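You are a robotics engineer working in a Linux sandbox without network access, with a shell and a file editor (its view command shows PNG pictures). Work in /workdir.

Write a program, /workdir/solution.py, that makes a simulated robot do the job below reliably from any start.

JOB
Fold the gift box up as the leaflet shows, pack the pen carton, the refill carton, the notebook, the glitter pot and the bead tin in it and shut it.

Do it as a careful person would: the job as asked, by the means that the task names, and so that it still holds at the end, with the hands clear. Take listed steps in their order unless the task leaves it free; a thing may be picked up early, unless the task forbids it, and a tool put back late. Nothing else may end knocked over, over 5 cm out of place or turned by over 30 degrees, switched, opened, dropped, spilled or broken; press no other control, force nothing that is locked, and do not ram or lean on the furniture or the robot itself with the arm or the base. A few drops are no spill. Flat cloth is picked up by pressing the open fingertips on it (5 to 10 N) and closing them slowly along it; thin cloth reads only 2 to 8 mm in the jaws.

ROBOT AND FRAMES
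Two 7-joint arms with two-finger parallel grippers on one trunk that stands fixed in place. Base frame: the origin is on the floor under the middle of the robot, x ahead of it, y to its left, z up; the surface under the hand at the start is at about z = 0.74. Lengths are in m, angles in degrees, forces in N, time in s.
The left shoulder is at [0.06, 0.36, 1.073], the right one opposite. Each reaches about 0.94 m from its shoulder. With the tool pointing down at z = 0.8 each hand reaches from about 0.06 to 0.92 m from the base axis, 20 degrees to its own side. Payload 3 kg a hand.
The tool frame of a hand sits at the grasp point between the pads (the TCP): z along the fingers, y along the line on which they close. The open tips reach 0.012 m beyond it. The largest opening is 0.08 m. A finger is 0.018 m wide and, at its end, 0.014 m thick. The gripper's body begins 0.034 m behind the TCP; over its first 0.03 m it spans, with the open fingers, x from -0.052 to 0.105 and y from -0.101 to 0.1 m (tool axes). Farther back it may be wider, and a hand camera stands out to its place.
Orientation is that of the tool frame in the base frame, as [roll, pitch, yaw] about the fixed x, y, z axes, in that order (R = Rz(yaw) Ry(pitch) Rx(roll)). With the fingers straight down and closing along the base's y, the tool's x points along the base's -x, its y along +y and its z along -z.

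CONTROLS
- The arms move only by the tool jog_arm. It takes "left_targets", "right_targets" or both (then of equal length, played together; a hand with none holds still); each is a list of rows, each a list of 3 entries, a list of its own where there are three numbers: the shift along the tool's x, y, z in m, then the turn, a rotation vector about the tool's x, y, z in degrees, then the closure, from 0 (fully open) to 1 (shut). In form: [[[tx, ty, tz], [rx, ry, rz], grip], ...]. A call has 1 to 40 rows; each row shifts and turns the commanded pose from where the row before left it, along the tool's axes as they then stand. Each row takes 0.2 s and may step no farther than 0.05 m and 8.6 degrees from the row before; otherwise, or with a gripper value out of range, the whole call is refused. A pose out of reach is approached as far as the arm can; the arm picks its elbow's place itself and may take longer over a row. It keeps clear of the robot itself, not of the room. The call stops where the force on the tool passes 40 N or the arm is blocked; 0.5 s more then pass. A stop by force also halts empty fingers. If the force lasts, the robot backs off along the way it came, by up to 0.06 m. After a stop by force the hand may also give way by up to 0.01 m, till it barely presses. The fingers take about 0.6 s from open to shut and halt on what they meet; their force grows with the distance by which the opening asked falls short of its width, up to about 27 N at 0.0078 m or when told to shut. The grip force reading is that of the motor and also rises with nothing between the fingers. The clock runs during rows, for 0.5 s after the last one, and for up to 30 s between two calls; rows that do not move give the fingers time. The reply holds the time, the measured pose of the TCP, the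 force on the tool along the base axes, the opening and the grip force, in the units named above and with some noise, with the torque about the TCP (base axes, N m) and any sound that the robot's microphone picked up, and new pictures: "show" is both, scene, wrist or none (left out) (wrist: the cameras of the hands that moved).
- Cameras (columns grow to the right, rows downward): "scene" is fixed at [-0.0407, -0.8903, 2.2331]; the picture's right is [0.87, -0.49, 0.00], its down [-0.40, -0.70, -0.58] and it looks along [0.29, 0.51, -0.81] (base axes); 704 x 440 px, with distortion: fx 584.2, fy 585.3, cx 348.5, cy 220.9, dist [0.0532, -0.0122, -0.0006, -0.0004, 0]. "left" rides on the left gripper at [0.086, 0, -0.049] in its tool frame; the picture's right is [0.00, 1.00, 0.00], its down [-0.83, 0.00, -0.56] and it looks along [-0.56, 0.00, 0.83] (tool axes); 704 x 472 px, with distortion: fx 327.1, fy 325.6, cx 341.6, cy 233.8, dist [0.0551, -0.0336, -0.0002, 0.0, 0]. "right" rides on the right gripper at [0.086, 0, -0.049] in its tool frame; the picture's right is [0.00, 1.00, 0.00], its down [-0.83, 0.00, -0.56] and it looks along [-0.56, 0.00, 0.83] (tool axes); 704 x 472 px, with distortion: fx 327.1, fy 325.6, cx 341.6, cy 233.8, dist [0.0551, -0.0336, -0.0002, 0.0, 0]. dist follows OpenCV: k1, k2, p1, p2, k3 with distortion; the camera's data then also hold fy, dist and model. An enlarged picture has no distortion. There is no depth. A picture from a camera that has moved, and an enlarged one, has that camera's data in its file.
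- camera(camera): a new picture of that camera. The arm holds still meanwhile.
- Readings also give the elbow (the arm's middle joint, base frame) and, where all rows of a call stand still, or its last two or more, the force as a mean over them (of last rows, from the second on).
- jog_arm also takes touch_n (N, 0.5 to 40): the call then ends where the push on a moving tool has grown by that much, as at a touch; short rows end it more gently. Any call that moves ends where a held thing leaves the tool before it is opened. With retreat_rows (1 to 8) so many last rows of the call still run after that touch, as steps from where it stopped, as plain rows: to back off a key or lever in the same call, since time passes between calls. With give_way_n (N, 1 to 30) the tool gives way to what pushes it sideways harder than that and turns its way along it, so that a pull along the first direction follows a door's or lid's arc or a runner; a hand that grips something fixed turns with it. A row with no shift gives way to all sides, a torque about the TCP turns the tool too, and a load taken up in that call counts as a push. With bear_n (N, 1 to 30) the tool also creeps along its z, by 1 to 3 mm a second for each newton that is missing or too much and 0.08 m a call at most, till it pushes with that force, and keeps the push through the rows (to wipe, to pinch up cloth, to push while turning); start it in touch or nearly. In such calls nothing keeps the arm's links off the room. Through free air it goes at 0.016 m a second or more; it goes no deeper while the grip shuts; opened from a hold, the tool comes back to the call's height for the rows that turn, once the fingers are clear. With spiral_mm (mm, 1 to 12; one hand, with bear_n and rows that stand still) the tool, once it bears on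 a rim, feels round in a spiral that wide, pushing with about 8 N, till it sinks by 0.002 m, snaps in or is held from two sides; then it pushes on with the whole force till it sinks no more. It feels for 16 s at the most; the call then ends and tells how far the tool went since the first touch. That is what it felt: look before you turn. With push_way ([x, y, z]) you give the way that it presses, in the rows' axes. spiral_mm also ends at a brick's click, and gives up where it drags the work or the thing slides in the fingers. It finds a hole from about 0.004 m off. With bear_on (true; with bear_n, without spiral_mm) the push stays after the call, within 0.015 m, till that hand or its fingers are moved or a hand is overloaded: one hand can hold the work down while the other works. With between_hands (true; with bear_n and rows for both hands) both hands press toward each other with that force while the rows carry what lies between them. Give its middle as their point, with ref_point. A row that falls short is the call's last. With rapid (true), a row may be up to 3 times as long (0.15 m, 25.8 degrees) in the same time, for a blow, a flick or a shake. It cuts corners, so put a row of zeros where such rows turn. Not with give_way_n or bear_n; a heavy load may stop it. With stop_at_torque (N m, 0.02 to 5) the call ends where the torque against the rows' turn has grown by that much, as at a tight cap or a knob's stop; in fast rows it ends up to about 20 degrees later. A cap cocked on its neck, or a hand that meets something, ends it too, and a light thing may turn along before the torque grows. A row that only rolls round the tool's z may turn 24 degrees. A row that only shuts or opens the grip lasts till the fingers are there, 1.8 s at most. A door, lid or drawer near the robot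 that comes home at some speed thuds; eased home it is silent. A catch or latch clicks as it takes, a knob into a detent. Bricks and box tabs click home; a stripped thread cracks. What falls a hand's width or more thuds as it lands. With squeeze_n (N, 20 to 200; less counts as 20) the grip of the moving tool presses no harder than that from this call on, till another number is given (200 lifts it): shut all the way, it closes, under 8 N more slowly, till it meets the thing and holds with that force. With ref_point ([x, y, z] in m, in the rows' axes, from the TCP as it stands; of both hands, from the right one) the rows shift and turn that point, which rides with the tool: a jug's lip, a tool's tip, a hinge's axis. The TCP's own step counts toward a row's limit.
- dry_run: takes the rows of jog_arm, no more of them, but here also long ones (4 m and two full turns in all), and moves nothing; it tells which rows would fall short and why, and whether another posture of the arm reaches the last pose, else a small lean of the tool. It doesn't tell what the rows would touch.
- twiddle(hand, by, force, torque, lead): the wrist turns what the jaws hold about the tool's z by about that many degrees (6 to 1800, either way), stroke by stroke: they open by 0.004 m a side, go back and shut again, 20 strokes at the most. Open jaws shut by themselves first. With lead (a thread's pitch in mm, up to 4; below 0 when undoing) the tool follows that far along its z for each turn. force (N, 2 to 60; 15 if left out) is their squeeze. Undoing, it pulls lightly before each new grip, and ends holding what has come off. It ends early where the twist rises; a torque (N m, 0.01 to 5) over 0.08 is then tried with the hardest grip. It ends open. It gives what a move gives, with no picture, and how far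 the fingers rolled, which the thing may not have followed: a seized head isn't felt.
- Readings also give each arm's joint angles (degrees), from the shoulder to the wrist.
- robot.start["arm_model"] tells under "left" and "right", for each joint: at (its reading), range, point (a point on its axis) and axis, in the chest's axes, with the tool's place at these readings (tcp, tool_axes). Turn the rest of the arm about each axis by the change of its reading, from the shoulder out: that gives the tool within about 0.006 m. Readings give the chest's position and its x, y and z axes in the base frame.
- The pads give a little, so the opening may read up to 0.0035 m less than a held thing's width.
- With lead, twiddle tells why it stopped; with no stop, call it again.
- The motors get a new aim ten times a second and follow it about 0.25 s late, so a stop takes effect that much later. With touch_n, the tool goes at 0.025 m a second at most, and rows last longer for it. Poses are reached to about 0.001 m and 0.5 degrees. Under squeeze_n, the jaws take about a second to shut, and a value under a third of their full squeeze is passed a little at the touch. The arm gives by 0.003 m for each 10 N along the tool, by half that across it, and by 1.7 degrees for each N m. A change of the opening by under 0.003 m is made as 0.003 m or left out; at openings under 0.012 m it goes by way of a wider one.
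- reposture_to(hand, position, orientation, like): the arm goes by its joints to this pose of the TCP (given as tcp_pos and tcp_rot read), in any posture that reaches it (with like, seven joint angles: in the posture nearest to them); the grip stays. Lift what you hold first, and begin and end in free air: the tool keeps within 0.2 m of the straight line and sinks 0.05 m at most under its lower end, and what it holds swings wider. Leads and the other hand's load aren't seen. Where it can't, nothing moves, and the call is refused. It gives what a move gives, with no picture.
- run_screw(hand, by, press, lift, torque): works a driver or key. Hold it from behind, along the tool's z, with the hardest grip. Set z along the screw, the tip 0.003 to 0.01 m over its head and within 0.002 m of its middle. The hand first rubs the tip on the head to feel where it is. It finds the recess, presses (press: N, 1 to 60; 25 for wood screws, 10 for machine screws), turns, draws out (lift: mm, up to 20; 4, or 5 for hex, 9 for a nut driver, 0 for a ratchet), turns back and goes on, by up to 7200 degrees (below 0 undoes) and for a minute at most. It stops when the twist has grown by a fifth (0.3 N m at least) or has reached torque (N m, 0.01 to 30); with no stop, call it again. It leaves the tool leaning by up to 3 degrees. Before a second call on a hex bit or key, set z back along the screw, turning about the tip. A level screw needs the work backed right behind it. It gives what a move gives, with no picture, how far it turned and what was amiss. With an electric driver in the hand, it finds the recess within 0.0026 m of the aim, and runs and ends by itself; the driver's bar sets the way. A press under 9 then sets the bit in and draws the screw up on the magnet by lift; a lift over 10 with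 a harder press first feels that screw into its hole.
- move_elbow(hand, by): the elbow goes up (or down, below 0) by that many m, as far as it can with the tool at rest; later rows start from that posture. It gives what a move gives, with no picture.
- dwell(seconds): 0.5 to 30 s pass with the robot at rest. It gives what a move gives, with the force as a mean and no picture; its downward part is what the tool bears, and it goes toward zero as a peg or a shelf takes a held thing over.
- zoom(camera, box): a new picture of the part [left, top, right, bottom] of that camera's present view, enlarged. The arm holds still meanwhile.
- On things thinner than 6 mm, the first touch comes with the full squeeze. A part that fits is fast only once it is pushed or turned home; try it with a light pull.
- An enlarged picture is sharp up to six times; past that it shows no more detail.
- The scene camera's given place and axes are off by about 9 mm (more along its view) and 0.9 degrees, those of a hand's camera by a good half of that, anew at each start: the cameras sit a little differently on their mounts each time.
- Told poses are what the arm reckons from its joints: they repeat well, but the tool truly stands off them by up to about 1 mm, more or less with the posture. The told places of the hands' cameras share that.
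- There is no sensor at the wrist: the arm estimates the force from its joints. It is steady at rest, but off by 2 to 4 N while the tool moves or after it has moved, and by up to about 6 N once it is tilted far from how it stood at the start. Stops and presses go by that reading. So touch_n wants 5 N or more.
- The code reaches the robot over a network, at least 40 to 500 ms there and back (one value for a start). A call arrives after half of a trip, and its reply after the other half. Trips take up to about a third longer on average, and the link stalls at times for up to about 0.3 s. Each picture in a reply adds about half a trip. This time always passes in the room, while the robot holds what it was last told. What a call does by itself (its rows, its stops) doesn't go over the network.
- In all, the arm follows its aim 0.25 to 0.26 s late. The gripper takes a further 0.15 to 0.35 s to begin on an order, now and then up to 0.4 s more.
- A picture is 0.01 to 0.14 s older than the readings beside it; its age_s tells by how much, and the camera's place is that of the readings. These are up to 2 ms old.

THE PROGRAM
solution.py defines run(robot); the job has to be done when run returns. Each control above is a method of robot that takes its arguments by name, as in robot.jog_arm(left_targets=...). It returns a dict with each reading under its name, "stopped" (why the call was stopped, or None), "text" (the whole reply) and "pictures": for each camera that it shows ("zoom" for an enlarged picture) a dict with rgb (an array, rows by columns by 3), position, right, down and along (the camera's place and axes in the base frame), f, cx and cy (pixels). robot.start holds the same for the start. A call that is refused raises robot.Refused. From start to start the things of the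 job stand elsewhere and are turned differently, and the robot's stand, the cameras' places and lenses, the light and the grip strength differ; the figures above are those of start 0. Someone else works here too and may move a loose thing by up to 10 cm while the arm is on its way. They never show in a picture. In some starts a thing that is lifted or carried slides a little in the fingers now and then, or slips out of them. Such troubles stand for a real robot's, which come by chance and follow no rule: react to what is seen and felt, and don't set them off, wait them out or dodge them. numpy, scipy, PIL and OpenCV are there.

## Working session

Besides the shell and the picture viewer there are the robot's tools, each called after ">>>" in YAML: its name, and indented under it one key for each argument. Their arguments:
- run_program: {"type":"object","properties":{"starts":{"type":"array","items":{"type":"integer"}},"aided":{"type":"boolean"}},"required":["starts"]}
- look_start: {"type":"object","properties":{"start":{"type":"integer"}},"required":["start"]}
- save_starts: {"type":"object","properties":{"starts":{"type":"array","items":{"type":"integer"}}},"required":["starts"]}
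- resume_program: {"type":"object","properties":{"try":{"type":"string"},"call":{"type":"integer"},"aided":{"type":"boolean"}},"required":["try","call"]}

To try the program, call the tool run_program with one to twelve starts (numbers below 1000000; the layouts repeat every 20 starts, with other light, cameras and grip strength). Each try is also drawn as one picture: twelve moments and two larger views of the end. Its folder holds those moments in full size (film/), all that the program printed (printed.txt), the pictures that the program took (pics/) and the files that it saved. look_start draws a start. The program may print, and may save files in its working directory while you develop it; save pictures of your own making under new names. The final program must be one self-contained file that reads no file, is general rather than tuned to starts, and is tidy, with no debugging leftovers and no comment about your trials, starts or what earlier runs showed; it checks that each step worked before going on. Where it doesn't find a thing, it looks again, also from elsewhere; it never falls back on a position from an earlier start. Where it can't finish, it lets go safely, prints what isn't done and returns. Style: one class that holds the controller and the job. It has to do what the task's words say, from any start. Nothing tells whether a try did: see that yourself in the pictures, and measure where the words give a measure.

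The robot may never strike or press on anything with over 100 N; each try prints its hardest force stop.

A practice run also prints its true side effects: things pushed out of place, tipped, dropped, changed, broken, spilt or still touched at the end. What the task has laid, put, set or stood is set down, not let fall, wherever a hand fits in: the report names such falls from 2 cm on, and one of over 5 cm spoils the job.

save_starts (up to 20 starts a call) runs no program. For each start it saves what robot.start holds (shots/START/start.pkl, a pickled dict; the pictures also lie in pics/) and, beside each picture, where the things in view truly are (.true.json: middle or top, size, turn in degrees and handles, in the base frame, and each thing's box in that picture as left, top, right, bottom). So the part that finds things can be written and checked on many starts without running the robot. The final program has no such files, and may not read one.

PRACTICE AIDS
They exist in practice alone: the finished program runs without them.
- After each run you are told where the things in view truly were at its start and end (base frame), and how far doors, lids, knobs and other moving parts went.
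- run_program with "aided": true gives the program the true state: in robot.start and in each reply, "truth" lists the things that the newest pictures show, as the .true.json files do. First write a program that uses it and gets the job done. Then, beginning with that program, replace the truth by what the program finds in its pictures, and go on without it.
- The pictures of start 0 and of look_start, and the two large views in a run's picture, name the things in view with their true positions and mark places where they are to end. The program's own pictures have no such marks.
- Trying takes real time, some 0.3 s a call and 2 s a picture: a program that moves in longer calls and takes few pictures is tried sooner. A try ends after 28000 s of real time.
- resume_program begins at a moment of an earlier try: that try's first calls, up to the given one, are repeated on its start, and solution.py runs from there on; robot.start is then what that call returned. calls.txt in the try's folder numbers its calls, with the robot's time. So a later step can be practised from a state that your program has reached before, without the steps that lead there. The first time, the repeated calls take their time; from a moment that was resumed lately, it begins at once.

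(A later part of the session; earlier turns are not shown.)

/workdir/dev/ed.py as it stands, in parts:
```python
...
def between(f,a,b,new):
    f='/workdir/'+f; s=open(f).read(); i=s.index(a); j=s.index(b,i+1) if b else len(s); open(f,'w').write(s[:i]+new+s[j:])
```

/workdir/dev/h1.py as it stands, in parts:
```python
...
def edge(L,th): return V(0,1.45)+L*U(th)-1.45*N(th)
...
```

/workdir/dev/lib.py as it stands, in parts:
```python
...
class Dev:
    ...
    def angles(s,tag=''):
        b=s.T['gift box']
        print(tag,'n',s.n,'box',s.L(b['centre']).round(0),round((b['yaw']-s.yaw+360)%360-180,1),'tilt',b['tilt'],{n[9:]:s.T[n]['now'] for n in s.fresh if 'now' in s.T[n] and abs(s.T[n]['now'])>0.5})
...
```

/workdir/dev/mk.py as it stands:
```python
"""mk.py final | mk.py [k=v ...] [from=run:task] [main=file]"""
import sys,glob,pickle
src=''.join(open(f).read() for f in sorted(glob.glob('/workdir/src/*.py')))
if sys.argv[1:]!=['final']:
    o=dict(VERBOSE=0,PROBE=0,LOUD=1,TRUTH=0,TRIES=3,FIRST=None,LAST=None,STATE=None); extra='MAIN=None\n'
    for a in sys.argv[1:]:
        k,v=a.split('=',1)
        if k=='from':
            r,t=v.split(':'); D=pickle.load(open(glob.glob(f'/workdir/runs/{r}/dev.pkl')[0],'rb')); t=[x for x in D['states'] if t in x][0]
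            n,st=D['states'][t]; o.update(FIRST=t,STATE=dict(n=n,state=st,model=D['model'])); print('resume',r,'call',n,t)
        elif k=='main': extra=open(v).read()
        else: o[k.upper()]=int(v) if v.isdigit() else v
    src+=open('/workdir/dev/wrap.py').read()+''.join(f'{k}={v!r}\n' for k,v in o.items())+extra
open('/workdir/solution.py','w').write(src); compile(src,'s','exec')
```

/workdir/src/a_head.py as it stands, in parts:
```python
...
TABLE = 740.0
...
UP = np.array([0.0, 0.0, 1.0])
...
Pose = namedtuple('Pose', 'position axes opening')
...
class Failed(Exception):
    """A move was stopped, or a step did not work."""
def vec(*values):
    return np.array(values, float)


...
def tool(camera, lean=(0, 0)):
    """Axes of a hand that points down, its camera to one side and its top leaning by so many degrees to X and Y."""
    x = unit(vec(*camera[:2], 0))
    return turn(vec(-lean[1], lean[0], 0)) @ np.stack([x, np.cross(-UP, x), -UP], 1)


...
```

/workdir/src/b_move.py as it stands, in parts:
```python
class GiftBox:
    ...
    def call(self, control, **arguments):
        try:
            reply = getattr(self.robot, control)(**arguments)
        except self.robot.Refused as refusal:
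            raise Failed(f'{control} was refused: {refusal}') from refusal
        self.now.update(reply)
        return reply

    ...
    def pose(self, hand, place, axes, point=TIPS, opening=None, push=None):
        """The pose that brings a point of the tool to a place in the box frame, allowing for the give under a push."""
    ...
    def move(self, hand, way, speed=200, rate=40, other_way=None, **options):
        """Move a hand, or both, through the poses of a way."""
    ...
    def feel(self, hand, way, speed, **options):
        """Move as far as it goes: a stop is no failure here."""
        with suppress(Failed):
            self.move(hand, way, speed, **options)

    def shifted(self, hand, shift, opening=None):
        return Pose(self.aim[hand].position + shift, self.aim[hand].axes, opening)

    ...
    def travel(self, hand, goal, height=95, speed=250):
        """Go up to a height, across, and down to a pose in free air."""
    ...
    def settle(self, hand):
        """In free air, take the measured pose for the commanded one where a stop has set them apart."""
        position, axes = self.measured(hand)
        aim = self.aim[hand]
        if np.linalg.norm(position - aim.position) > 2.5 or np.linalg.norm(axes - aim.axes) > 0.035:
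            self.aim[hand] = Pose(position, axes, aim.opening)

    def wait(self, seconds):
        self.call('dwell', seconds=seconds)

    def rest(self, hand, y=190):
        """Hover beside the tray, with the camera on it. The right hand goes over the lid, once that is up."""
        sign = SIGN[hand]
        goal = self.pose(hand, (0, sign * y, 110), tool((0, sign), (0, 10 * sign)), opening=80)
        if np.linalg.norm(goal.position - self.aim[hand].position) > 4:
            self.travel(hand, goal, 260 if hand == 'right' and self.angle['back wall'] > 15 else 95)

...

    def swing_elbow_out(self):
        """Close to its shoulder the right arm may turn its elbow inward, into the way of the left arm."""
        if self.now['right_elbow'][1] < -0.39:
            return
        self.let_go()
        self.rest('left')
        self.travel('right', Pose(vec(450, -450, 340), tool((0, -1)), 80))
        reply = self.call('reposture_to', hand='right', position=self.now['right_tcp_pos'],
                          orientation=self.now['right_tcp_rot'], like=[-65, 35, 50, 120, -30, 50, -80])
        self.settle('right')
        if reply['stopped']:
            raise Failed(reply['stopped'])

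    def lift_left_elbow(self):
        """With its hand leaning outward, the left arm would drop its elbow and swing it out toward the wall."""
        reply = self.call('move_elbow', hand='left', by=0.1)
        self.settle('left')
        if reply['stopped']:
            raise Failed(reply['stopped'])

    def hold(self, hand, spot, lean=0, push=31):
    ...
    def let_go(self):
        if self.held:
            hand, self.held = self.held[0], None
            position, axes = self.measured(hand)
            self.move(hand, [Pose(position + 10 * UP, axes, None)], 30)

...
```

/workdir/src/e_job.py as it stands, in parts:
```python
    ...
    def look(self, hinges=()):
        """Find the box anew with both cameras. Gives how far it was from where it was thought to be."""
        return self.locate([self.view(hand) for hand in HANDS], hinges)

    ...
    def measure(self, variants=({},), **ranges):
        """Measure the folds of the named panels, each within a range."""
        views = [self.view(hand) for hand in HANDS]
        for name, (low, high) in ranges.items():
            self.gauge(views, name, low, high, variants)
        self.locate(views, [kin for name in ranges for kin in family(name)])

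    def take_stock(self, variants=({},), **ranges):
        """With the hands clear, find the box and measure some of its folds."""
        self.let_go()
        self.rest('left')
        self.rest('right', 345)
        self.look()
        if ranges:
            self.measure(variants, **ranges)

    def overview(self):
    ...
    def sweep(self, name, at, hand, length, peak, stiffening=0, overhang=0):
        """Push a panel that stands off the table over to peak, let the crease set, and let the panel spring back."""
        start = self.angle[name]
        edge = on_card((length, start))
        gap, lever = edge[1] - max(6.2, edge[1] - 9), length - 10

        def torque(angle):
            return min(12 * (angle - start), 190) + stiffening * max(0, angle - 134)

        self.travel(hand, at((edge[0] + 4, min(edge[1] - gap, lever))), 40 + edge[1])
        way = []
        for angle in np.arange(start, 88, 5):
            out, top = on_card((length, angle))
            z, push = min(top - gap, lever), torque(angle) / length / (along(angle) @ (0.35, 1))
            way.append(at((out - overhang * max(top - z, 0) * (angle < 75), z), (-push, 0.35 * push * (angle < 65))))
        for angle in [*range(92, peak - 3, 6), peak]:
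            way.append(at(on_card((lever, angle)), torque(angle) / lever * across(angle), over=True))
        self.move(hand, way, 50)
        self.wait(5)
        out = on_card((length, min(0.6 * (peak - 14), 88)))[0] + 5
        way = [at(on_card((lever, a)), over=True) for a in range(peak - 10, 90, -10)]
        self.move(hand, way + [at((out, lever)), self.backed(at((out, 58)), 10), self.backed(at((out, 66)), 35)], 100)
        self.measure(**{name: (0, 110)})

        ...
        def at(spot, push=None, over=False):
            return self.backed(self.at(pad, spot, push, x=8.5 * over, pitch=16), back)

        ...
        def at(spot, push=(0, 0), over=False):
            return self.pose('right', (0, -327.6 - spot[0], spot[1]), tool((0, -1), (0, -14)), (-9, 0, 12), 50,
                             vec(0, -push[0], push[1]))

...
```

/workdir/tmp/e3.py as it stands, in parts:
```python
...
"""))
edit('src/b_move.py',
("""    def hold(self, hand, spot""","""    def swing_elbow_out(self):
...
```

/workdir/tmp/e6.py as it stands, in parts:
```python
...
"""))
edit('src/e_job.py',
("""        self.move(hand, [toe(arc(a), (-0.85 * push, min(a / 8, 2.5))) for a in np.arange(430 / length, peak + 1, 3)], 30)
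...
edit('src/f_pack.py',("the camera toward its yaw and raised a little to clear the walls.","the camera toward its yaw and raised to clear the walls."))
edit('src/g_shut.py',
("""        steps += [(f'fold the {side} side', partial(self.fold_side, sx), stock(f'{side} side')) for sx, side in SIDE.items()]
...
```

View /workdir/tmp/m.png

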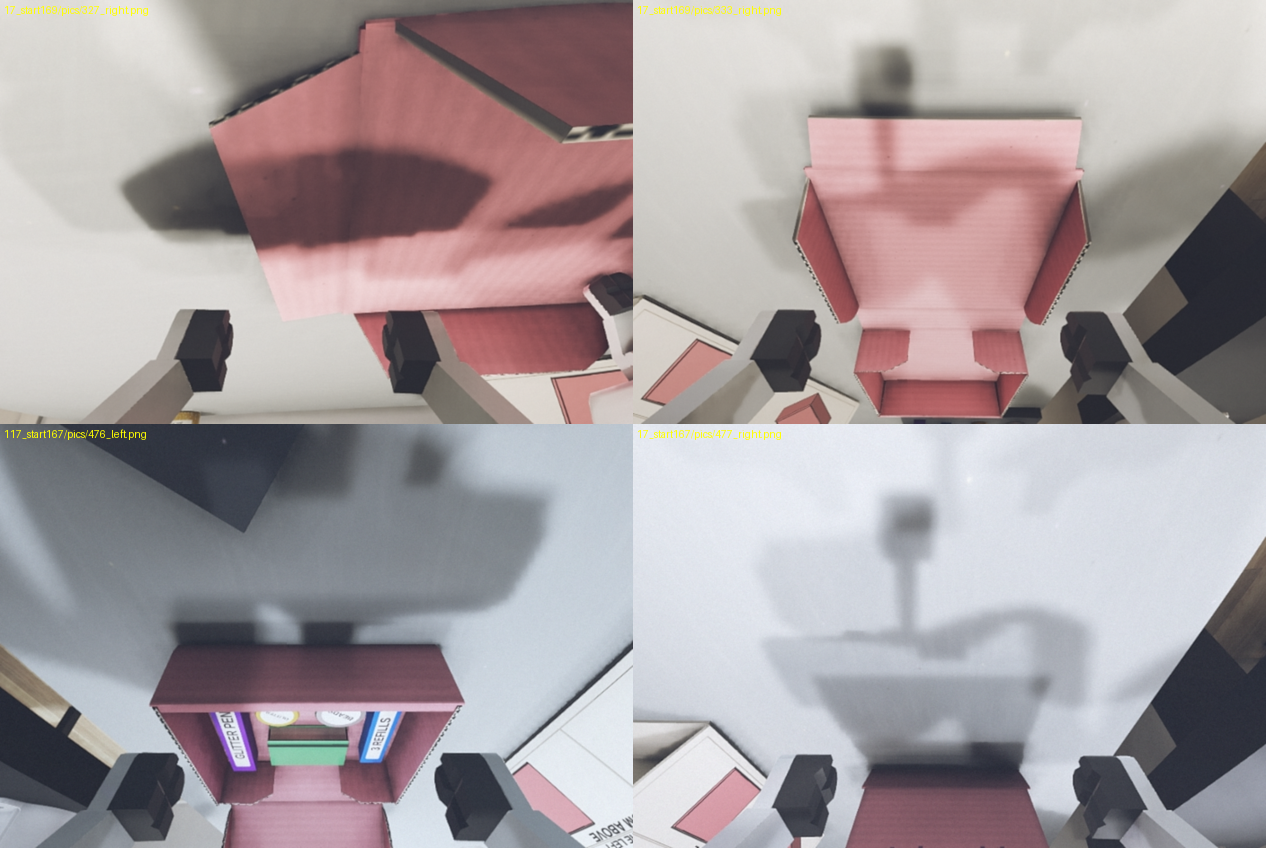

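```bash
cd /workdir; cat dev/ed.py; python3 - <<'E'
def sub(f,a,b):
    s=open(f).read(); assert s.count(a)==1,(f,a,s.count(a)); open(f,'w').write(s.replace(a,b))
sub('src/b_move.py','''    def swing_elbow_out(self):
        """Close to its shoulder the right arm may turn its elbow inward, into the way of the left arm."""
        if self.now['right_elbow'][1] < -0.39:
            return
        self.let_go()
        self.rest('left')
        self.travel('right', Pose(vec(450, -450, 340), tool((0, -1)), 80))
        reply = self.call('reposture_to', hand='right', position=self.now['right_tcp_pos'],
                          orientation=self.now['right_tcp_rot'], like=[-65, 35, 50, 120, -30, 50, -80])
        self.settle('right')
        if reply['stopped']:
            raise Failed(reply['stopped'])

    def lift_left_elbow(self):
        """With its hand leaning outward, the left arm would drop its elbow and swing it out toward the wall."""
        reply = self.call('move_elbow', hand='left', by=0.1)
        self.settle('left')
        if reply['stopped']:
            raise Failed(reply['stopped'])
''','''    def by_joints(self, control, hand, **arguments):
        """Change the posture of an arm whose hand is in free air."""
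        reply = self.call(control, hand=hand, **arguments)
        self.settle(hand)
        if reply['stopped']:
            raise Failed(reply['stopped'])

    def take_posture(self, hand, like):
        self.by_joints('reposture_to', hand, position=self.now[f'{hand}_tcp_pos'],
                       orientation=self.now[f'{hand}_tcp_rot'], like=like)

    def swing_elbow_out(self):
        """Close to its shoulder the right arm may turn its elbow inward, into the way of the left arm."""
        if self.now['right_elbow'][1] > -0.39:
            self.let_go()
            self.rest('left')
            self.travel('right', Pose(vec(450, -450, 340), tool((0, -1)), 80))
            self.take_posture('right', [-65, 35, 50, 120, -30, 50, -80])

    def reset_left_arm(self):
        """Near its dead point the left wrist may turn over, and then has too little range left."""
        self.travel('left', self.pose('left', (0, 150, 200), tool((0, 1)), opening=80))
        self.take_posture('left', [12, 30, 31, 102, -21, 55, -36])

    def lift_left_elbow(self):
        """With its hand leaning outward, the left arm would drop its elbow and swing it out toward the wall."""
        self.by_joints('move_elbow', 'left', by=0.1)
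''')
sub('src/e_job.py','''        self.let_go()
        self.rest('left')
        self.rest('right', 345)
        self.look()
''','''        self.let_go()
        if self.now['left_joint angles'][5] < 0:
            self.reset_left_arm()
        self.rest('left')
        self.rest('right', 345)
        self.look()
''')
sub('src/e_job.py','''        self.travel(hand, at((edge[0] + 4, min(edge[1] - gap, lever))), 40 + edge[1])
        way = []
''','''        behind = vec(edge[0] + 4, min(edge[1] - gap, lever))
        self.travel(hand, at(behind + (0, 8)), 40 + edge[1])
        self.move(hand, [at(behind)], 20)
        way = []
''')
sub('src/g_shut.py','''            self.rest('left')
            self.measure(**{'back wall': (20, 70)})
''','''            self.reset_left_arm()
            self.rest('left')
            self.measure(**{'back wall': (20, 70)})
''')
E
cat > tmp/b_rim.py <<'E'
def J(d,t):
    print(t,d.now['left_joint angles'],d.now['left_elbow'],d.now['left_tcp_pos'])
def MAIN(d):
    d.task='x'
    for c in ('left','right','scene'): d.call('camera',camera=c)
    d.box=np.array([388.,-130.,-2.]); d.angle.update({'back wall':88,'lid':90}); J(d,'start')
    def on_rim(z, force=0):
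        return d.pose('left', (0, 87, z), tool((0, 1)), opening=60, push=-force * UP)
    try:
        d.reset_left_arm(); J(d,'reset')
        d.rest('left'); J(d,'rest')
        d.travel('left', on_rim(100), 115); J(d,'over')
        d.move('left', [on_rim(52.5), on_rim(52.5, 10)], 25); d.wait(3); d.move('left', [on_rim(70)], 40); d.rest('left'); J(d,'end')
    except Failed as f: print(f); J(d,'fail')
E
python3 tmp/mk_roll.py tmp/b_rim.py; sed -n 1,200p src/f_pack.py
```

```text
def edit(f,*pairs):
    f='/workdir/'+f; s=open(f).read()
    for a,b in pairs:
        assert a in s,(f,a[:70])
        s=s.replace(a,b)
    open(f,'w').write(s)
def between(f,a,b,new):
    f='/workdir/'+f; s=open(f).read(); i=s.index(a); j=s.index(b,i+1) if b else len(s); open(f,'w').write(s[:i]+new+s[j:])

    # ---------------------------------------------------------------- packing

    def floor_at(self, place):
        """The height of what lies under a place: the floor of the box, the board or the table."""
        point = vec(*place[:2], 0)
        if outside(point, self.box, (183, 193)) < 0:
            return 2 * HALF
        return BOARD[2] if outside(point, self.board, BOARD) < 0 else 0

    def spot_item(self, name, view, middle, reach):
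        """Look for an item within reach of a place, and note where it lies."""
        floor = self.floor_at(middle)
        score, place = self.find_item(name, view, middle, reach, floor)
        if self.floor_at(place) != floor:
            score, place = self.find_item(name, view, place, 40, self.floor_at(place))
        if score > SURE[ITEMS[name][1] is None]:
            self.items[name] = place
            return True
        return False

    def look_down(self, place):
        """A picture from above a place: straight down where the arm reaches so far, else with the hand upright."""
        x, y, axes = place[0], min(place[1], 380), tool((0, 1), (0, -34.2))
        if np.linalg.norm(vec(x, y - 200) - SHOULDER['left']) < 700:
            self.travel('left', Pose(vec(x, y - 30, 350) - axes @ (86, 0, -49), axes, 80), 200)
        else:
            self.travel('left', self.over(vec(x, y + 30, 90), 180, 80), 190)
        return self.view('left')

    def seek_items(self, names, places):
        """Look down on one place after another until all the items are found."""
        for place in places:
            view = self.look_down(place)
            names = [name for name in names if not self.spot_item(name, view, place, 190)]
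            if not names:
                return
        raise Failed(f'the {names[0]} is not to be seen')

    @staticmethod
    def over(place, z, opening=None):
        """The finger tips at height z over a place, the camera toward its yaw and raised to clear the walls."""
        axes = tool(along(place[2]), -3 * along(place[2]))
        return Pose(vec(*place[:2], z) - axes @ TIPS, axes, opening)

    def grip_for(self, name):
        """Place and yaw at which to take an item: across its width, with the fingers clear of the other things."""
        (length, width, _), _, (_, _, heading) = ITEMS[name]
        place = self.items[name]
        fingers = [(x, y * (width / 2 + 22), 0) for x in (-9, 9) for y in (-1, 1)]

        def cost(yaw):
            points = placed(fingers, (*place[:2], yaw))
            gaps = [outside(points, at, ITEMS[other][0]) for other, at in self.items.items() if other != name]
            gap = np.min([abs(outside(points, self.box, (183, 193))) - 10, *gaps])
            return abs(wrap(yaw - heading - self.box[2])) + 30 * max(0, 5 - gap)

        yaws = heading + self.box[2] + np.arange(-90, 90, 15) if length == width else (place[2], place[2] + 180)
        return vec(*place[:2], min(yaws, key=cost))

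    def approach(self, name):
        """Bring the open hand over an item, and make sure of its place from there."""
        for _ in range(4):
            grip = self.grip_for(name)
            self.travel('left', self.over(grip, 85, min(80, ITEMS[name][0][1] + 30)), 85)
            if not self.spot_item(name, self.view('left'), grip, 60):
                beside = placed((0, 200, 0), self.box)
                self.seek_items([name], (grip, self.board, beside, self.box))
            elif np.linalg.norm(self.items[name][:2] - grip[:2]) < 15:
                return
        raise Failed(f'the {name} is not where it was seen')

    def lower(self, place, z):
        """Go down to height z, or until the hand meets something. Gives how far it stayed above z."""
        self.feel('left', [self.over(place, z)], 25, touch_n=8)
        return self.place_of('left')[2] - z

    def holds(self, name):
        _, width, height = ITEMS[name][0]
        shut = self.in_hand == name and self.aim['left'].opening == 0
        return shut and min(width, height) - 5 < self.width('left') < width + 3

    def pick(self, name):
        opening, grip = ITEMS[name][0][1] + 16, self.grip_for(name)
        z = self.floor_at(grip) + GRIP
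        self.travel('left', self.over(grip, 62, opening), 62)
        if self.lower(grip, z) < 4:
            self.in_hand = name
            self.move('left', [self.over(grip, z, 0)] * 4)
        if not self.holds(name):
            self.move('left', [self.shifted('left', 0, opening)] * 3 + [self.over(grip, 62)], 80)
            self.settle('left')

    def put(self, name):
        """Carry the item in the hand to its place in the tray. One that meets the rim goes back, to be taken anew."""
        x, y, heading = ITEMS[name][2]

        def goal():
            return vec(*placed((x, y, 0), self.box)[:2], self.box[2] + heading)

        self.travel('left', self.over(goal(), CARRY), CARRY, 200)
        self.look()
        if not self.holds(name):
            print(f'The {name} has slipped out.')
            return
        self.move('left', [self.over(goal(), CARRY)] * 2)
        if self.lower(goal(), 2 * HALF + GRIP - 1) > 12:
            self.move('left', [self.over(goal(), CARRY)], 60)
            self.settle('left')
            self.put_back(name)
            raise Failed(f'the {name} does not go in')
        self.release(goal())
        self.items[name] = goal()

    def release(self, place):
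        self.move('left', [self.shifted('left', 0, self.width('left') + 12)] * 3 + [self.over(place, 85)], 80)
        self.settle('left')

    def put_back(self, name):
        """Set the item in the hand down where it was taken from."""
        grip = self.grip_for(name)
        self.travel('left', self.over(grip, CARRY), CARRY, 200)
        self.lower(grip, self.floor_at(grip) + GRIP - 1)
        self.release(grip)

    def nudge(self, name):
        """Push a carton on toward its side wall with the inner pad; the outer finger stays outside the tray."""
        (_, width, _), _, (x, _, _) = ITEMS[name]
        now, y, _ = self.in_box(vec(*self.items[name][:2], 0))

        def pad(middle, z):
            place = placed((middle + np.sign(x) * (40 - width / 2), y, 0), self.box)
            return self.over(vec(*place[:2], self.box[2] + 90), z, 80)

        start, end = np.sign(x) * max(abs(now) - 8, abs(x) - 12), x + np.sign(x) * ASIDE
        self.travel('left', pad(start, 12), 70)
        self.move('left', [pad(end, 12)], 30)
        self.move('left', [pad(end - 6 * np.sign(x), 12), pad(end - 6 * np.sign(x), 70)], 100)
        self.items[name] = vec(*placed((end, y, 0), self.box)[:2], self.items[name][2])

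    def amiss(self, name, aside=0):
        """How far an item's ends lie from where they belong, across and along the tray."""
        (length, width, _), _, (x, y, heading) = ITEMS[name]
        place = self.items[name]
        error = abs(self.in_box(vec(*place[:2], 0))[:2] - (x + np.sign(x) * aside, y))
        return error + abs(along(wrap(place[2] - self.box[2] - heading, 180))[1]) * vec(length - width, 0) / 2

    def pack(self, name):
        aside = ASIDE * ('carton' in name)
        if name not in self.items:
            self.seek_items([other for other in ITEMS if other not in self.items],
                            [self.board, self.board + (60, 60, 0), self.board - (60, 60, 0)])
        for _ in range(7):
            if self.holds(name):
                self.put(name)
            self.approach(name)
            if (self.amiss(name, aside) < (8, 10)).all():
                return
            if aside and (self.amiss(name) < (14, 10)).all():
                self.nudge(name)
            else:
                self.pick(name)
        raise Failed(f'the {name} does not get to its place')

    def check_order(self):
        """Look into the tray, and see to any item that is not where it was put."""
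        if self.in_hand and self.holds(self.in_hand):
            self.pack(self.in_hand)
        view = self.look_down(self.box)
        doubtful = [name for name in ITEMS if not self.spot_item(name, view, self.items[name], 25)
                    or (self.amiss(name, ASIDE * ('carton' in name)) > (10, 12)).any()]
        for name in doubtful:
            self.pack(name)
```

>>> resume_program:
  try: "117_start155"
  call: 461
  aided: true

```text
start 155: the program ran to its end; ended at 795 s after 4 calls; force stops 0; side effects: none; picture: runs/120_start155/film.png
truly, at the start (base frame, m): gift box middle [0.41, -0.128, 0.741], turned -168.0 degrees; pen carton middle [0.436, 0.179, 0.768], turned 97.0 degrees; gift box inside top [0.41, -0.13, 0.743], turned -168.0 degrees; refill carton middle [0.494, 0.178, 0.766], turned 99.0 degrees; notebook middle [0.591, 0.154, 0.766], turned 103.0 degrees; glitter pot middle [0.552, 0.243, 0.767], turned 99.0 degrees; bead tin middle [0.627, 0.254, 0.767], turned 99.0 degrees; gift box left side middle [0.523, -0.104, 0.741], turned to 0.0 degrees (shut 90.0, open 0.0); gift box left front ear middle [0.498, 0.016, 0.741], turned to -0.0 degrees (shut 90.0, open 0.0); gift box leaflet middle [0.697, -0.218, 0.873], turned -85.0 degrees; order board middle [0.54, 0.195, 0.749], turned 99.0 degrees; gift box left back ear middle [0.548, -0.222, 0.741], turned to 0.0 degrees (shut 90.0, open 0.0); gift box front wall middle [0.386, -0.01, 0.741], turned to -0.0 degrees (shut 90.0, open 0.0); gift box wall top middle [0.38, 0.017, 0.741], turned to -0.0 degrees (shut 90.0, open 0.0); gift box back wall middle [0.435, -0.246, 0.741], turned to -0.0 degrees (shut 90.0, open 0.0); gift box inner wall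 middle [0.375, 0.044, 0.741], turned to 0.0 degrees (shut 90.0, open 0.0)
truly, at the end (base frame, m): gift box middle [0.388, -0.13, 0.741], turned 178.0 degrees; gift box wall top middle [0.392, -0.036, 0.79], turned to 88.8 degrees (shut 90.0, open 0.0); gift box front wall middle [0.392, -0.033, 0.766], turned to 89.4 degrees (shut 90.0, open 0.0); gift box lid flap middle [0.392, -0.044, 0.779], turned to 88.9 degrees (shut 90.0, open 0.0); gift box lid middle [0.388, -0.137, 0.794], turned to 89.9 degrees (shut 90.0, open 0.0); order board middle [0.54, 0.195, 0.749], turned 99.0 degrees; gift box right lid wing middle [0.302, -0.129, 0.775], turned to 91.4 degrees (shut 90.0, open 0.0); gift box left lid wing middle [0.475, -0.136, 0.775], turned to 90.3 degrees (shut 90.0, open 0.0); gift box right side middle [0.297, -0.126, 0.766], turned to 89.5 degrees (shut 90.0, open 0.0); gift box left side middle [0.48, -0.133, 0.766], turned to 89.1 degrees (shut 90.0, open 0.0); gift box back wall middle [0.384, -0.227, 0.766], turned to 87.1 degrees (shut 90.0, open 0.0); gift box leaflet middle [0.697, -0.218, 0.873], turned -85.0 degrees
truly, parts that move: gift box left side turns from 90 (shut) to 0 (open) degrees: 0 at the start, 0 to 89.1 on the way, 89.1 at the end; gift box left front ear turns from 90 (shut) to 0 (open) degrees: -0 at the start, -0 to -0 on the way, -0 at the end; gift box left back ear turns from 90 (shut) to 0 (open) degrees: 0 at the start, 0 to 0 on the way, 0 at the end; gift box front wall turns from 90 (shut) to 0 (open) degrees: -0 at the start, -0 to 89.4 on the way, 89.4 at the end; gift box wall top turns from 90 (shut) to 0 (open) degrees: -0 at the start, -0 to 88.8 on the way, 88.8 at the end; gift box back wall turns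 from 90 (shut) to 0 (open) degrees: -0 at the start, -0 to 87.1 on the way, 87.1 at the end; gift box inner wall turns from 90 (shut) to 0 (open) degrees: 0 at the start, 0 to 0 on the way, 0 at the end; gift box lid flap turns from 90 (shut) to 0 (open) degrees: 88.9 at the start, 88.9 to 88.9 on the way, 88.9 at the end
start [36.2, 25.2, -1.2, 117.2, -163.0, -32.4, 108.8] [0.23, 0.238, 1.3241] [0.3948, 0.0612, 0.8598]
a pose of the left hand is out of reach
fail [36.2, 25.2, -1.2, 117.2, -163.0, -32.4, 108.8] [0.23, 0.238, 1.3241] [0.3948, 0.0612, 0.8598]
end 87 MB 4 795 rt 3
```

```bash
cd /workdir; python3 - <<'E'
exec(open('dev/ed.py').read())
between('src/b_move.py','    def take_posture(','    def lift_left_elbow','''    def take_posture(self, hand, goal, like):
        """Go to a pose in free air, in the posture that is nearest to the given joint angles."""
        position = (goal.position + TABLE * UP) / 1000
        orientation = Rotation.from_matrix(goal.axes).as_euler('xyz', degrees=True)
        self.by_joints('reposture_to', hand, position=position.tolist(), orientation=orientation.tolist(), like=like)

    def swing_elbow_out(self):
        """Close to its shoulder the right arm may turn its elbow inward, into the way of the left arm."""
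        if self.now['right_elbow'][1] > -0.39:
            self.let_go()
            self.rest('left')
            self.travel('right', Pose(vec(450, -450, 340), tool((0, -1)), 80))
            self.take_posture('right', self.aim['right'], [-65, 35, 50, 120, -30, 50, -80])

    def reset_left_arm(self):
        """Near its dead point the left wrist may turn over, and then has too little range left."""
        goal = self.pose('left', (0, 150, 200), tool((0, 1)))
        self.feel('left', [self.shifted('left', UP * max(0, goal.position[2] - self.aim['left'].position[2]))], 150)
        self.take_posture('left', goal, [12, 30, 31, 102, -21, 55, -36])

''')
E
sed -i 's/        d.reset_left_arm(); J/        mv=d.feel; d.feel=lambda *a,**k:(mv(*a,**k),J(d,"lifted")); d.reset_left_arm(); J/' tmp/b_rim.py; python3 tmp/mk_roll.py tmp/b_rim.py
```

```text
(no output)
```

>>> resume_program:
  try: "117_start155"
  call: 461
  aided: true

```text
start 155: the program ran to its end; ended at 812 s after 11 calls; force stops 0; side effects: none; picture: runs/121_start155/film.png
truly, at the start (base frame, m): gift box middle [0.41, -0.128, 0.741], turned -168.0 degrees; pen carton middle [0.436, 0.179, 0.768], turned 97.0 degrees; gift box inside top [0.41, -0.13, 0.743], turned -168.0 degrees; refill carton middle [0.494, 0.178, 0.766], turned 99.0 degrees; notebook middle [0.591, 0.154, 0.766], turned 103.0 degrees; glitter pot middle [0.552, 0.243, 0.767], turned 99.0 degrees; bead tin middle [0.627, 0.254, 0.767], turned 99.0 degrees; gift box left side middle [0.523, -0.104, 0.741], turned to 0.0 degrees (shut 90.0, open 0.0); gift box left front ear middle [0.498, 0.016, 0.741], turned to -0.0 degrees (shut 90.0, open 0.0); gift box leaflet middle [0.697, -0.218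, 0.873], turned -85.0 degrees; order board middle [0.54, 0.195, 0.749], turned 99.0 degrees; gift box left back ear middle [0.548, -0.222, 0.741], turned to 0.0 degrees (shut 90.0, open 0.0); gift box front wall middle [0.386, -0.01, 0.741], turned to -0.0 degrees (shut 90.0, open 0.0); gift box wall top middle [0.38, 0.017, 0.741], turned to -0.0 degrees (shut 90.0, open 0.0); gift box back wall middle [0.435, -0.246, 0.741], turned to -0.0 degrees (shut 90.0, open 0.0); gift box inner wall middle [0.375, 0.044, 0.741], turned to 0.0 degrees (shut 90.0, open 0.0)
truly, at the end (base frame, m): gift box middle [0.388, -0.129, 0.741], turned 178.0 degrees; gift box wall top middle [0.392, -0.036, 0.79], turned to 88.8 degrees (shut 90.0, open 0.0); gift box front wall middle [0.392, -0.033, 0.766], turned to 89.4 degrees (shut 90.0, open 0.0); gift box inner wall middle [0.391, -0.04, 0.766], turned to 90.4 degrees (shut 90.0, open 0.0); gift box lid flap middle [0.391, -0.044, 0.77], turned to 87.0 degrees (shut 90.0, open 0.0); gift box lid middle [0.388, -0.136, 0.789], turned to 92.6 degrees (shut 90.0, open 0.0); order board middle [0.54, 0.195, 0.749], turned 99.0 degrees; gift box right lid wing middle [0.301, -0.13, 0.771], turned to 91.3 degrees (shut 90.0, open 0.0); gift box left lid wing middle [0.475, -0.136, 0.771], turned to 90.3 degrees (shut 90.0, open 0.0); gift box right side middle [0.296, -0.126, 0.766], turned to 89.5 degrees (shut 90.0, open 0.0); gift box left side middle [0.48, -0.133, 0.766], turned to 89.2 degrees (shut 90.0, open 0.0); gift box back wall middle [0.385, -0.227, 0.766], turned to 87.4 degrees (shut 90.0, open 0.0); gift box leaflet middle [0.697, -0.218, 0.873], turned -85.0 degrees
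truly, parts that move: gift box left side turns from 90 (shut) to 0 (open) degrees: 0 at the start, 0 to 89.2 on the way, 89.2 at the end; gift box left front ear turns from 90 (shut) to 0 (open) degrees: -0 at the start, -0 to -0 on the way, -0 at the end; gift box left back ear turns from 90 (shut) to 0 (open) degrees: 0 at the start, 0 to 0 on the way, 0 at the end; gift box front wall turns from 90 (shut) to 0 (open) degrees: -0 at the start, -0 to 89.4 on the way, 89.4 at the end; gift box wall top turns from 90 (shut) to 0 (open) degrees: -0 at the start, -0 to 88.8 on the way, 88.8 at the end; gift box back wall turns from 90 (shut) to 0 (open) degrees: -0 at the start, -0 to 87.4 on the way, 87.4 at the end; gift box inner wall turns from 90 (shut) to 0 (open) degrees: 0 at the start, 0 to 90.4 on the way, 90.4 at the end; gift box lid flap turns from 90 (shut) to 0 (open) degrees: 88.9 at the start, 87 to 88.9 on the way, 87 at the end
start [36.2, 25.2, -1.2, 117.2, -163.0, -32.4, 108.8] [0.23, 0.238, 1.3241] [0.3948, 0.0612, 0.8598]
lifted [36.2, 25.2, -1.2, 117.2, -163.0, -32.4, 108.8] [0.23, 0.238, 1.3241] [0.3948, 0.0612, 0.8598]
reset [35.5, -2.0, 10.1, 140.5, 0.5, 41.2, -46.8] [0.1091, 0.3071, 1.3921] [0.3934, 0.0196, 0.9518]
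rest [32.2, 5.7, 9.8, 150.6, 21.0, 18.8, -69.5] [0.1479, 0.2879, 1.3791] [0.3944, 0.0624, 0.8621]
over [44.5, 17.1, 5.8, 133.1, -3.2, 30.0, -39.1] [0.1759, 0.234, 1.3509] [0.3909, -0.0431, 0.8515]
end [26.8, 6.0, 15.0, 150.8, 20.4, 18.3, -69.5] [0.1509, 0.2899, 1.3787] [0.3945, 0.0627, 0.8607]
end 87 MB 11 812 rt 25
```

```bash
cd /workdir; python3 dev/mk.py final; cp solution.py tmp/final3.py; awk 'length>120' solution.py; python3 -m pyflakes solution.py 2>&1 | head; diff tmp/final2.py solution.py | grep -c '^[<>]'
```

```text
python3.13: No module named pyflakes
46
```

>>> run_program:
  starts: [175,179,160,163,164,165,166,168,152,157,187,189]

```text
start 175: the program ran to its end; ended at 825 s after 457 calls; force stops 0; side effects: none; picture: runs/122_start175/film.png
truly, at the start (base frame, m): gift box middle [0.41, -0.128, 0.741], turned -168.0 degrees; pen carton middle [0.436, 0.179, 0.768], turned 96.0 degrees; gift box inside top [0.41, -0.13, 0.743], turned -168.0 degrees; refill carton middle [0.494, 0.178, 0.766], turned 99.0 degrees; notebook middle [0.591, 0.154, 0.766], turned 103.0 degrees; glitter pot middle [0.553, 0.242, 0.767], turned 99.0 degrees; bead tin middle [0.627, 0.254, 0.767], turned 99.0 degrees; gift box leaflet middle [0.697, -0.218, 0.873], turned -85.0 degrees; order board middle [0.54, 0.195, 0.749], turned 99.0 degrees; gift box left back ear middle [0.548, -0.222, 0.741], turned to 0.0 degrees (shut 90.0, open 0.0); gift box left side middle [0.523, -0.105, 0.741], turned to 0.0 degrees (shut 90.0, open 0.0); gift box left lid wing middle [0.562, -0.341, 0.741], turned to 0.0 degrees (shut 90.0, open 0.0); gift box back wall middle [0.435, -0.246, 0.741], turned to -0.0 degrees (shut 90.0, open 0.0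); gift box left front ear middle [0.498, 0.015, 0.741], turned to -0.0 degrees (shut 90.0, open 0.0); gift box lid middle [0.458, -0.359, 0.741], turned to 0.0 degrees (shut 90.0, open 0.0); gift box front wall middle [0.386, -0.01, 0.741], turned to -0.0 degrees (shut 90.0, open 0.0)
truly, at the end (base frame, m): gift box middle [0.386, -0.135, 0.741], turned 178.0 degrees; gift box wall top middle [0.389, -0.041, 0.79], turned to 87.5 degrees (shut 90.0, open 0.0); gift box front wall middle [0.389, -0.038, 0.766], turned to 89.4 degrees (shut 90.0, open 0.0); gift box inner wall middle [0.389, -0.045, 0.766], turned to 91.7 degrees (shut 90.0, open 0.0); gift box lid flap middle [0.389, -0.049, 0.77], turned to 86.9 degrees (shut 90.0, open 0.0); gift box lid middle [0.385, -0.142, 0.79], turned to 92.6 degrees (shut 90.0, open 0.0); order board middle [0.54, 0.195, 0.749], turned 99.0 degrees; gift box left lid wing middle [0.472, -0.142, 0.771], turned to 90.1 degrees (shut 90.0, open 0.0); gift box left side middle [0.477, -0.138, 0.766], turned to 89.2 degrees (shut 90.0, open 0.0); gift box right lid wing middle [0.298, -0.135, 0.771], turned to 89.5 degrees (shut 90.0, open 0.0); gift box right side middle [0.294, -0.131, 0.766], turned to 89.8 degrees (shut 90.0, open 0.0); gift box back wall middle [0.382, -0.232, 0.766], turned to 87.4 degrees (shut 90.0, open 0.0); gift box leaflet middle [0.697, -0.218, 0.873], turned -85.0 degrees
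truly, parts that move: gift box left back ear turns from 90 (shut) to 0 (open) degrees: 0 at the start, -27 to 154.6 on the way, 89.4 at the end; gift box left side turns from 90 (shut) to 0 (open) degrees: 0 at the start, 0 to 145.9 on the way, 89.2 at the end; gift box left lid wing turns from 90 (shut) to 0 (open) degrees: 0 at the start, 0 to 155.1 on the way, 90.1 at the end; gift box back wall turns from 90 (shut) to 0 (open) degrees: -0 at the start, -0.2 to 90.5 on the way, 87.4 at the end; gift box left front ear turns from 90 (shut) to 0 (open) degrees: -0 at the start, -27.1 to 152.8 on the way, 89.6 at the end; gift box lid turns from 90 (shut) to 0 (open) degrees: 0 at the start, -0.1 to 92.6 on the way, 92.6 at the end; gift box front wall turns from 90 (shut) to 0 (open) degrees: -0 at the start, -0 to 89.8 on the way, 89.4 at the end; gift box inner wall turns from 90 (shut) to 0 (open) degrees: 0 at the start, 0 to 108.8 on the way, 91.7 at the end
The box is folded, packed and shut.

start 179: the program ran to its end; ended at 944 s after 508 calls; force stops 0; side effects: none; picture: runs/122_start179/film.png
truly, at the start (base frame, m): gift box middle [0.36, -0.163, 0.741], turned -174.0 degrees; pen carton middle [0.435, 0.168, 0.768], turned 96.0 degrees; gift box inside top [0.36, -0.165, 0.743], turned -174.0 degrees; refill carton middle [0.493, 0.167, 0.766], turned 99.0 degrees; notebook middle [0.591, 0.142, 0.766], turned 102.0 degrees; glitter pot middle [0.553, 0.231, 0.767], turned 98.0 degrees; bead tin middle [0.627, 0.241, 0.767], turned 98.0 degrees; order board middle [0.539, 0.183, 0.749], turned 98.0 degrees; gift box leaflet middle [0.701, -0.288, 0.873], turned -84.0 degrees; gift box left side middle [0.475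, -0.151, 0.741], turned to 0.0 degrees (shut 90.0, open 0.0); gift box left back ear middle [0.487, -0.271, 0.741], turned to 0.0 degrees (shut 90.0, open 0.0); gift box left front ear middle [0.462, -0.03, 0.741], turned to -0.0 degrees (shut 90.0, open 0.0); gift box back wall middle [0.372, -0.283, 0.741], turned to -0.0 degrees (shut 90.0, open 0.0); gift box front wall middle [0.347, -0.043, 0.741], turned to -0.0 degrees (shut 90.0, open 0.0); gift box left lid wing middle [0.489, -0.391, 0.741], turned to 0.0 degrees (shut 90.0, open 0.0); gift box wall top middle [0.344, -0.016, 0.741], turned to -0.0 degrees (shut 90.0, open 0.0)
truly, at the end (base frame, m): gift box middle [0.383, -0.14, 0.741], turned 178.0 degrees; gift box wall top middle [0.387, -0.047, 0.79], turned to 88.1 degrees (shut 90.0, open 0.0); gift box front wall middle [0.387, -0.043, 0.766], turned to 89.4 degrees (shut 90.0, open 0.0); gift box inner wall middle [0.387, -0.051, 0.766], turned to 91.1 degrees (shut 90.0, open 0.0); gift box lid flap middle [0.386, -0.055, 0.77], turned to 87.0 degrees (shut 90.0, open 0.0); gift box lid middle [0.383, -0.147, 0.79], turned to 92.6 degrees (shut 90.0, open 0.0); order board middle [0.539, 0.183, 0.749], turned 98.0 degrees; gift box right lid wing middle [0.295, -0.141, 0.771], turned to 87.7 degrees (shut 90.0, open 0.0); gift box left lid wing middle [0.47, -0.147, 0.771], turned to 88.4 degrees (shut 90.0, open 0.0); gift box right side middle [0.291, -0.137, 0.766], turned to 89.4 degrees (shut 90.0, open 0.0); gift box left side middle [0.475, -0.144, 0.766], turned to 89.2 degrees (shut 90.0, open 0.0); gift box back wall middle [0.379, -0.238, 0.766], turned to 87.3 degrees (shut 90.0, open 0.0); gift box leaflet middle [0.701, -0.288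, 0.873], turned -84.0 degrees
truly, parts that move: gift box left side turns from 90 (shut) to 0 (open) degrees: 0 at the start, 0 to 144.8 on the way, 89.2 at the end; gift box left back ear turns from 90 (shut) to 0 (open) degrees: 0 at the start, -23.8 to 153.3 on the way, 89.4 at the end; gift box left front ear turns from 90 (shut) to 0 (open) degrees: -0 at the start, -23.8 to 151.2 on the way, 89.6 at the end; gift box back wall turns from 90 (shut) to 0 (open) degrees: -0 at the start, -0.2 to 90.5 on the way, 87.3 at the end; gift box front wall turns from 90 (shut) to 0 (open) degrees: -0 at the start, -0 to 89.8 on the way, 89.4 at the end; gift box left lid wing turns from 90 (shut) to 0 (open) degrees: 0 at the start, 0 to 151.9 on the way, 88.4 at the end; gift box wall top turns from 90 (shut) to 0 (open) degrees: -0 at the start, -0 to 89.5 on the way, 88.1 at the end; gift box inner wall turns from 90 (shut) to 0 (open) degrees: 0 at the start, 0 to 109 on the way, 91.1 at the end
Could not fold the near wing: stopped in row 7 (right hand): the arm was blocked (arm near the robot's body); the commanded pose is now the measured one.
Could not fold the near wing: stopped in row 7 (right hand): the arm was blocked (arm near the robot's body); the commanded pose is now the measured one.
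The box is folded, packed and shut.

start 160: the program ran to its end; ended at 794 s after 410 calls; force stops 0; side effects: none; picture: runs/122_start160/film.png
truly, at the start (base frame, m): gift box middle [0.577, -0.106, 0.741], turned 148.0 degrees; pen carton middle [0.563, 0.401, 0.768], turned -28.0 degrees; gift box inside top [0.576, -0.107, 0.743], turned 148.0 degrees; refill carton middle [0.529, 0.354, 0.766], turned -25.0 degrees; notebook middle [0.455, 0.287, 0.766], turned -22.0 degrees; glitter pot middle [0.549, 0.269, 0.767], turned -26.0 degrees; bead tin middle [0.517, 0.201, 0.767], turned -26.0 degrees; order board middle [0.517, 0.306, 0.749], turned -26.0 degrees; gift box front wall middle [0.641, -0.003, 0.741], turned to -0.0 degrees (shut 90.0, open 0.0); gift box right side middle [0.479, -0.044, 0.741], turned to 0.0 degrees (shut 90.0, open 0.0); gift box wall top middle [0.655, 0.02, 0.741], turned to -0.0 degrees (shut 90.0, open 0.0); gift box right front ear middle [0.544, 0.06, 0.741], turned to -0.0 degrees (shut 90.0, open 0.0); gift box inner wall middle [0.67, 0.043, 0.741], turned to 0.0 degrees (shut 90.0, open 0.0); gift box left side middle [0.675, -0.167, 0.741], turned to 0.0 degrees (shut 90.0, open 0.0); gift box left front ear middle [0.74, -0.063, 0.741], turned to -0.0 degrees (shut 90.0, open 0.0); gift box back wall middle [0.512, -0.208, 0.741], turned to -0.0 degrees (shut 90.0, open 0.0)
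truly, at the end (base frame, m): gift box middle [0.537, -0.078, 0.741], turned 174.0 degrees; gift box wall top middle [0.547, 0.015, 0.79], turned to 86.8 degrees (shut 90.0, open 0.0); gift box front wall middle [0.547, 0.018, 0.766], turned to 89.4 degrees (shut 90.0, open 0.0); gift box inner wall middle [0.546, 0.011, 0.766], turned to 92.4 degrees (shut 90.0, open 0.0); gift box lid flap middle [0.546, 0.006, 0.77], turned to 87.0 degrees (shut 90.0, open 0.0); gift box lid middle [0.537, -0.086, 0.79], turned to 92.6 degrees (shut 90.0, open 0.0); order board middle [0.517, 0.306, 0.749], turned -26.0 degrees; gift box left lid wing middle [0.624, -0.091, 0.771], turned to 89.7 degrees (shut 90.0, open 0.0); gift box right lid wing middle [0.451, -0.074, 0.771], turned to 90.3 degrees (shut 90.0, open 0.0); gift box left side middle [0.629, -0.088, 0.766], turned to 89.2 degrees (shut 90.0, open 0.0); gift box right side middle [0.446, -0.069, 0.766], turned to 89.2 degrees (shut 90.0, open 0.0); gift box back wall middle [0.528, -0.176, 0.766], turned to 87.4 degrees (shut 90.0, open 0.0); gift box leaflet middle [0.886, -0.069, 0.873], turned -95.0 degrees
truly, parts that move: gift box front wall turns from 90 (shut) to 0 (open) degrees: -0 at the start, -0 to 89.7 on the way, 89.4 at the end; gift box right side turns from 90 (shut) to 0 (open) degrees: 0 at the start, 0 to 145.4 on the way, 89.2 at the end; gift box wall top turns from 90 (shut) to 0 (open) degrees: -0 at the start, -0 to 87.8 on the way, 86.8 at the end; gift box right front ear turns from 90 (shut) to 0 (open) degrees: -0 at the start, -25.5 to 152.9 on the way, 89.6 at the end; gift box inner wall turns from 90 (shut) to 0 (open) degrees: 0 at the start, 0 to 106.8 on the way, 92.4 at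 the end; gift box left side turns from 90 (shut) to 0 (open) degrees: 0 at the start, 0 to 146.1 on the way, 89.2 at the end; gift box left front ear turns from 90 (shut) to 0 (open) degrees: -0 at the start, -27.5 to 153.7 on the way, 89.6 at the end; gift box back wall turns from 90 (shut) to 0 (open) degrees: -0 at the start, -0.2 to 90.5 on the way, 87.4 at the end
The box is folded, packed and shut.

start 163: the program ran to its end; ended at 996 s after 527 calls; force stops 0; side effects: none; picture: runs/122_start163/film.png
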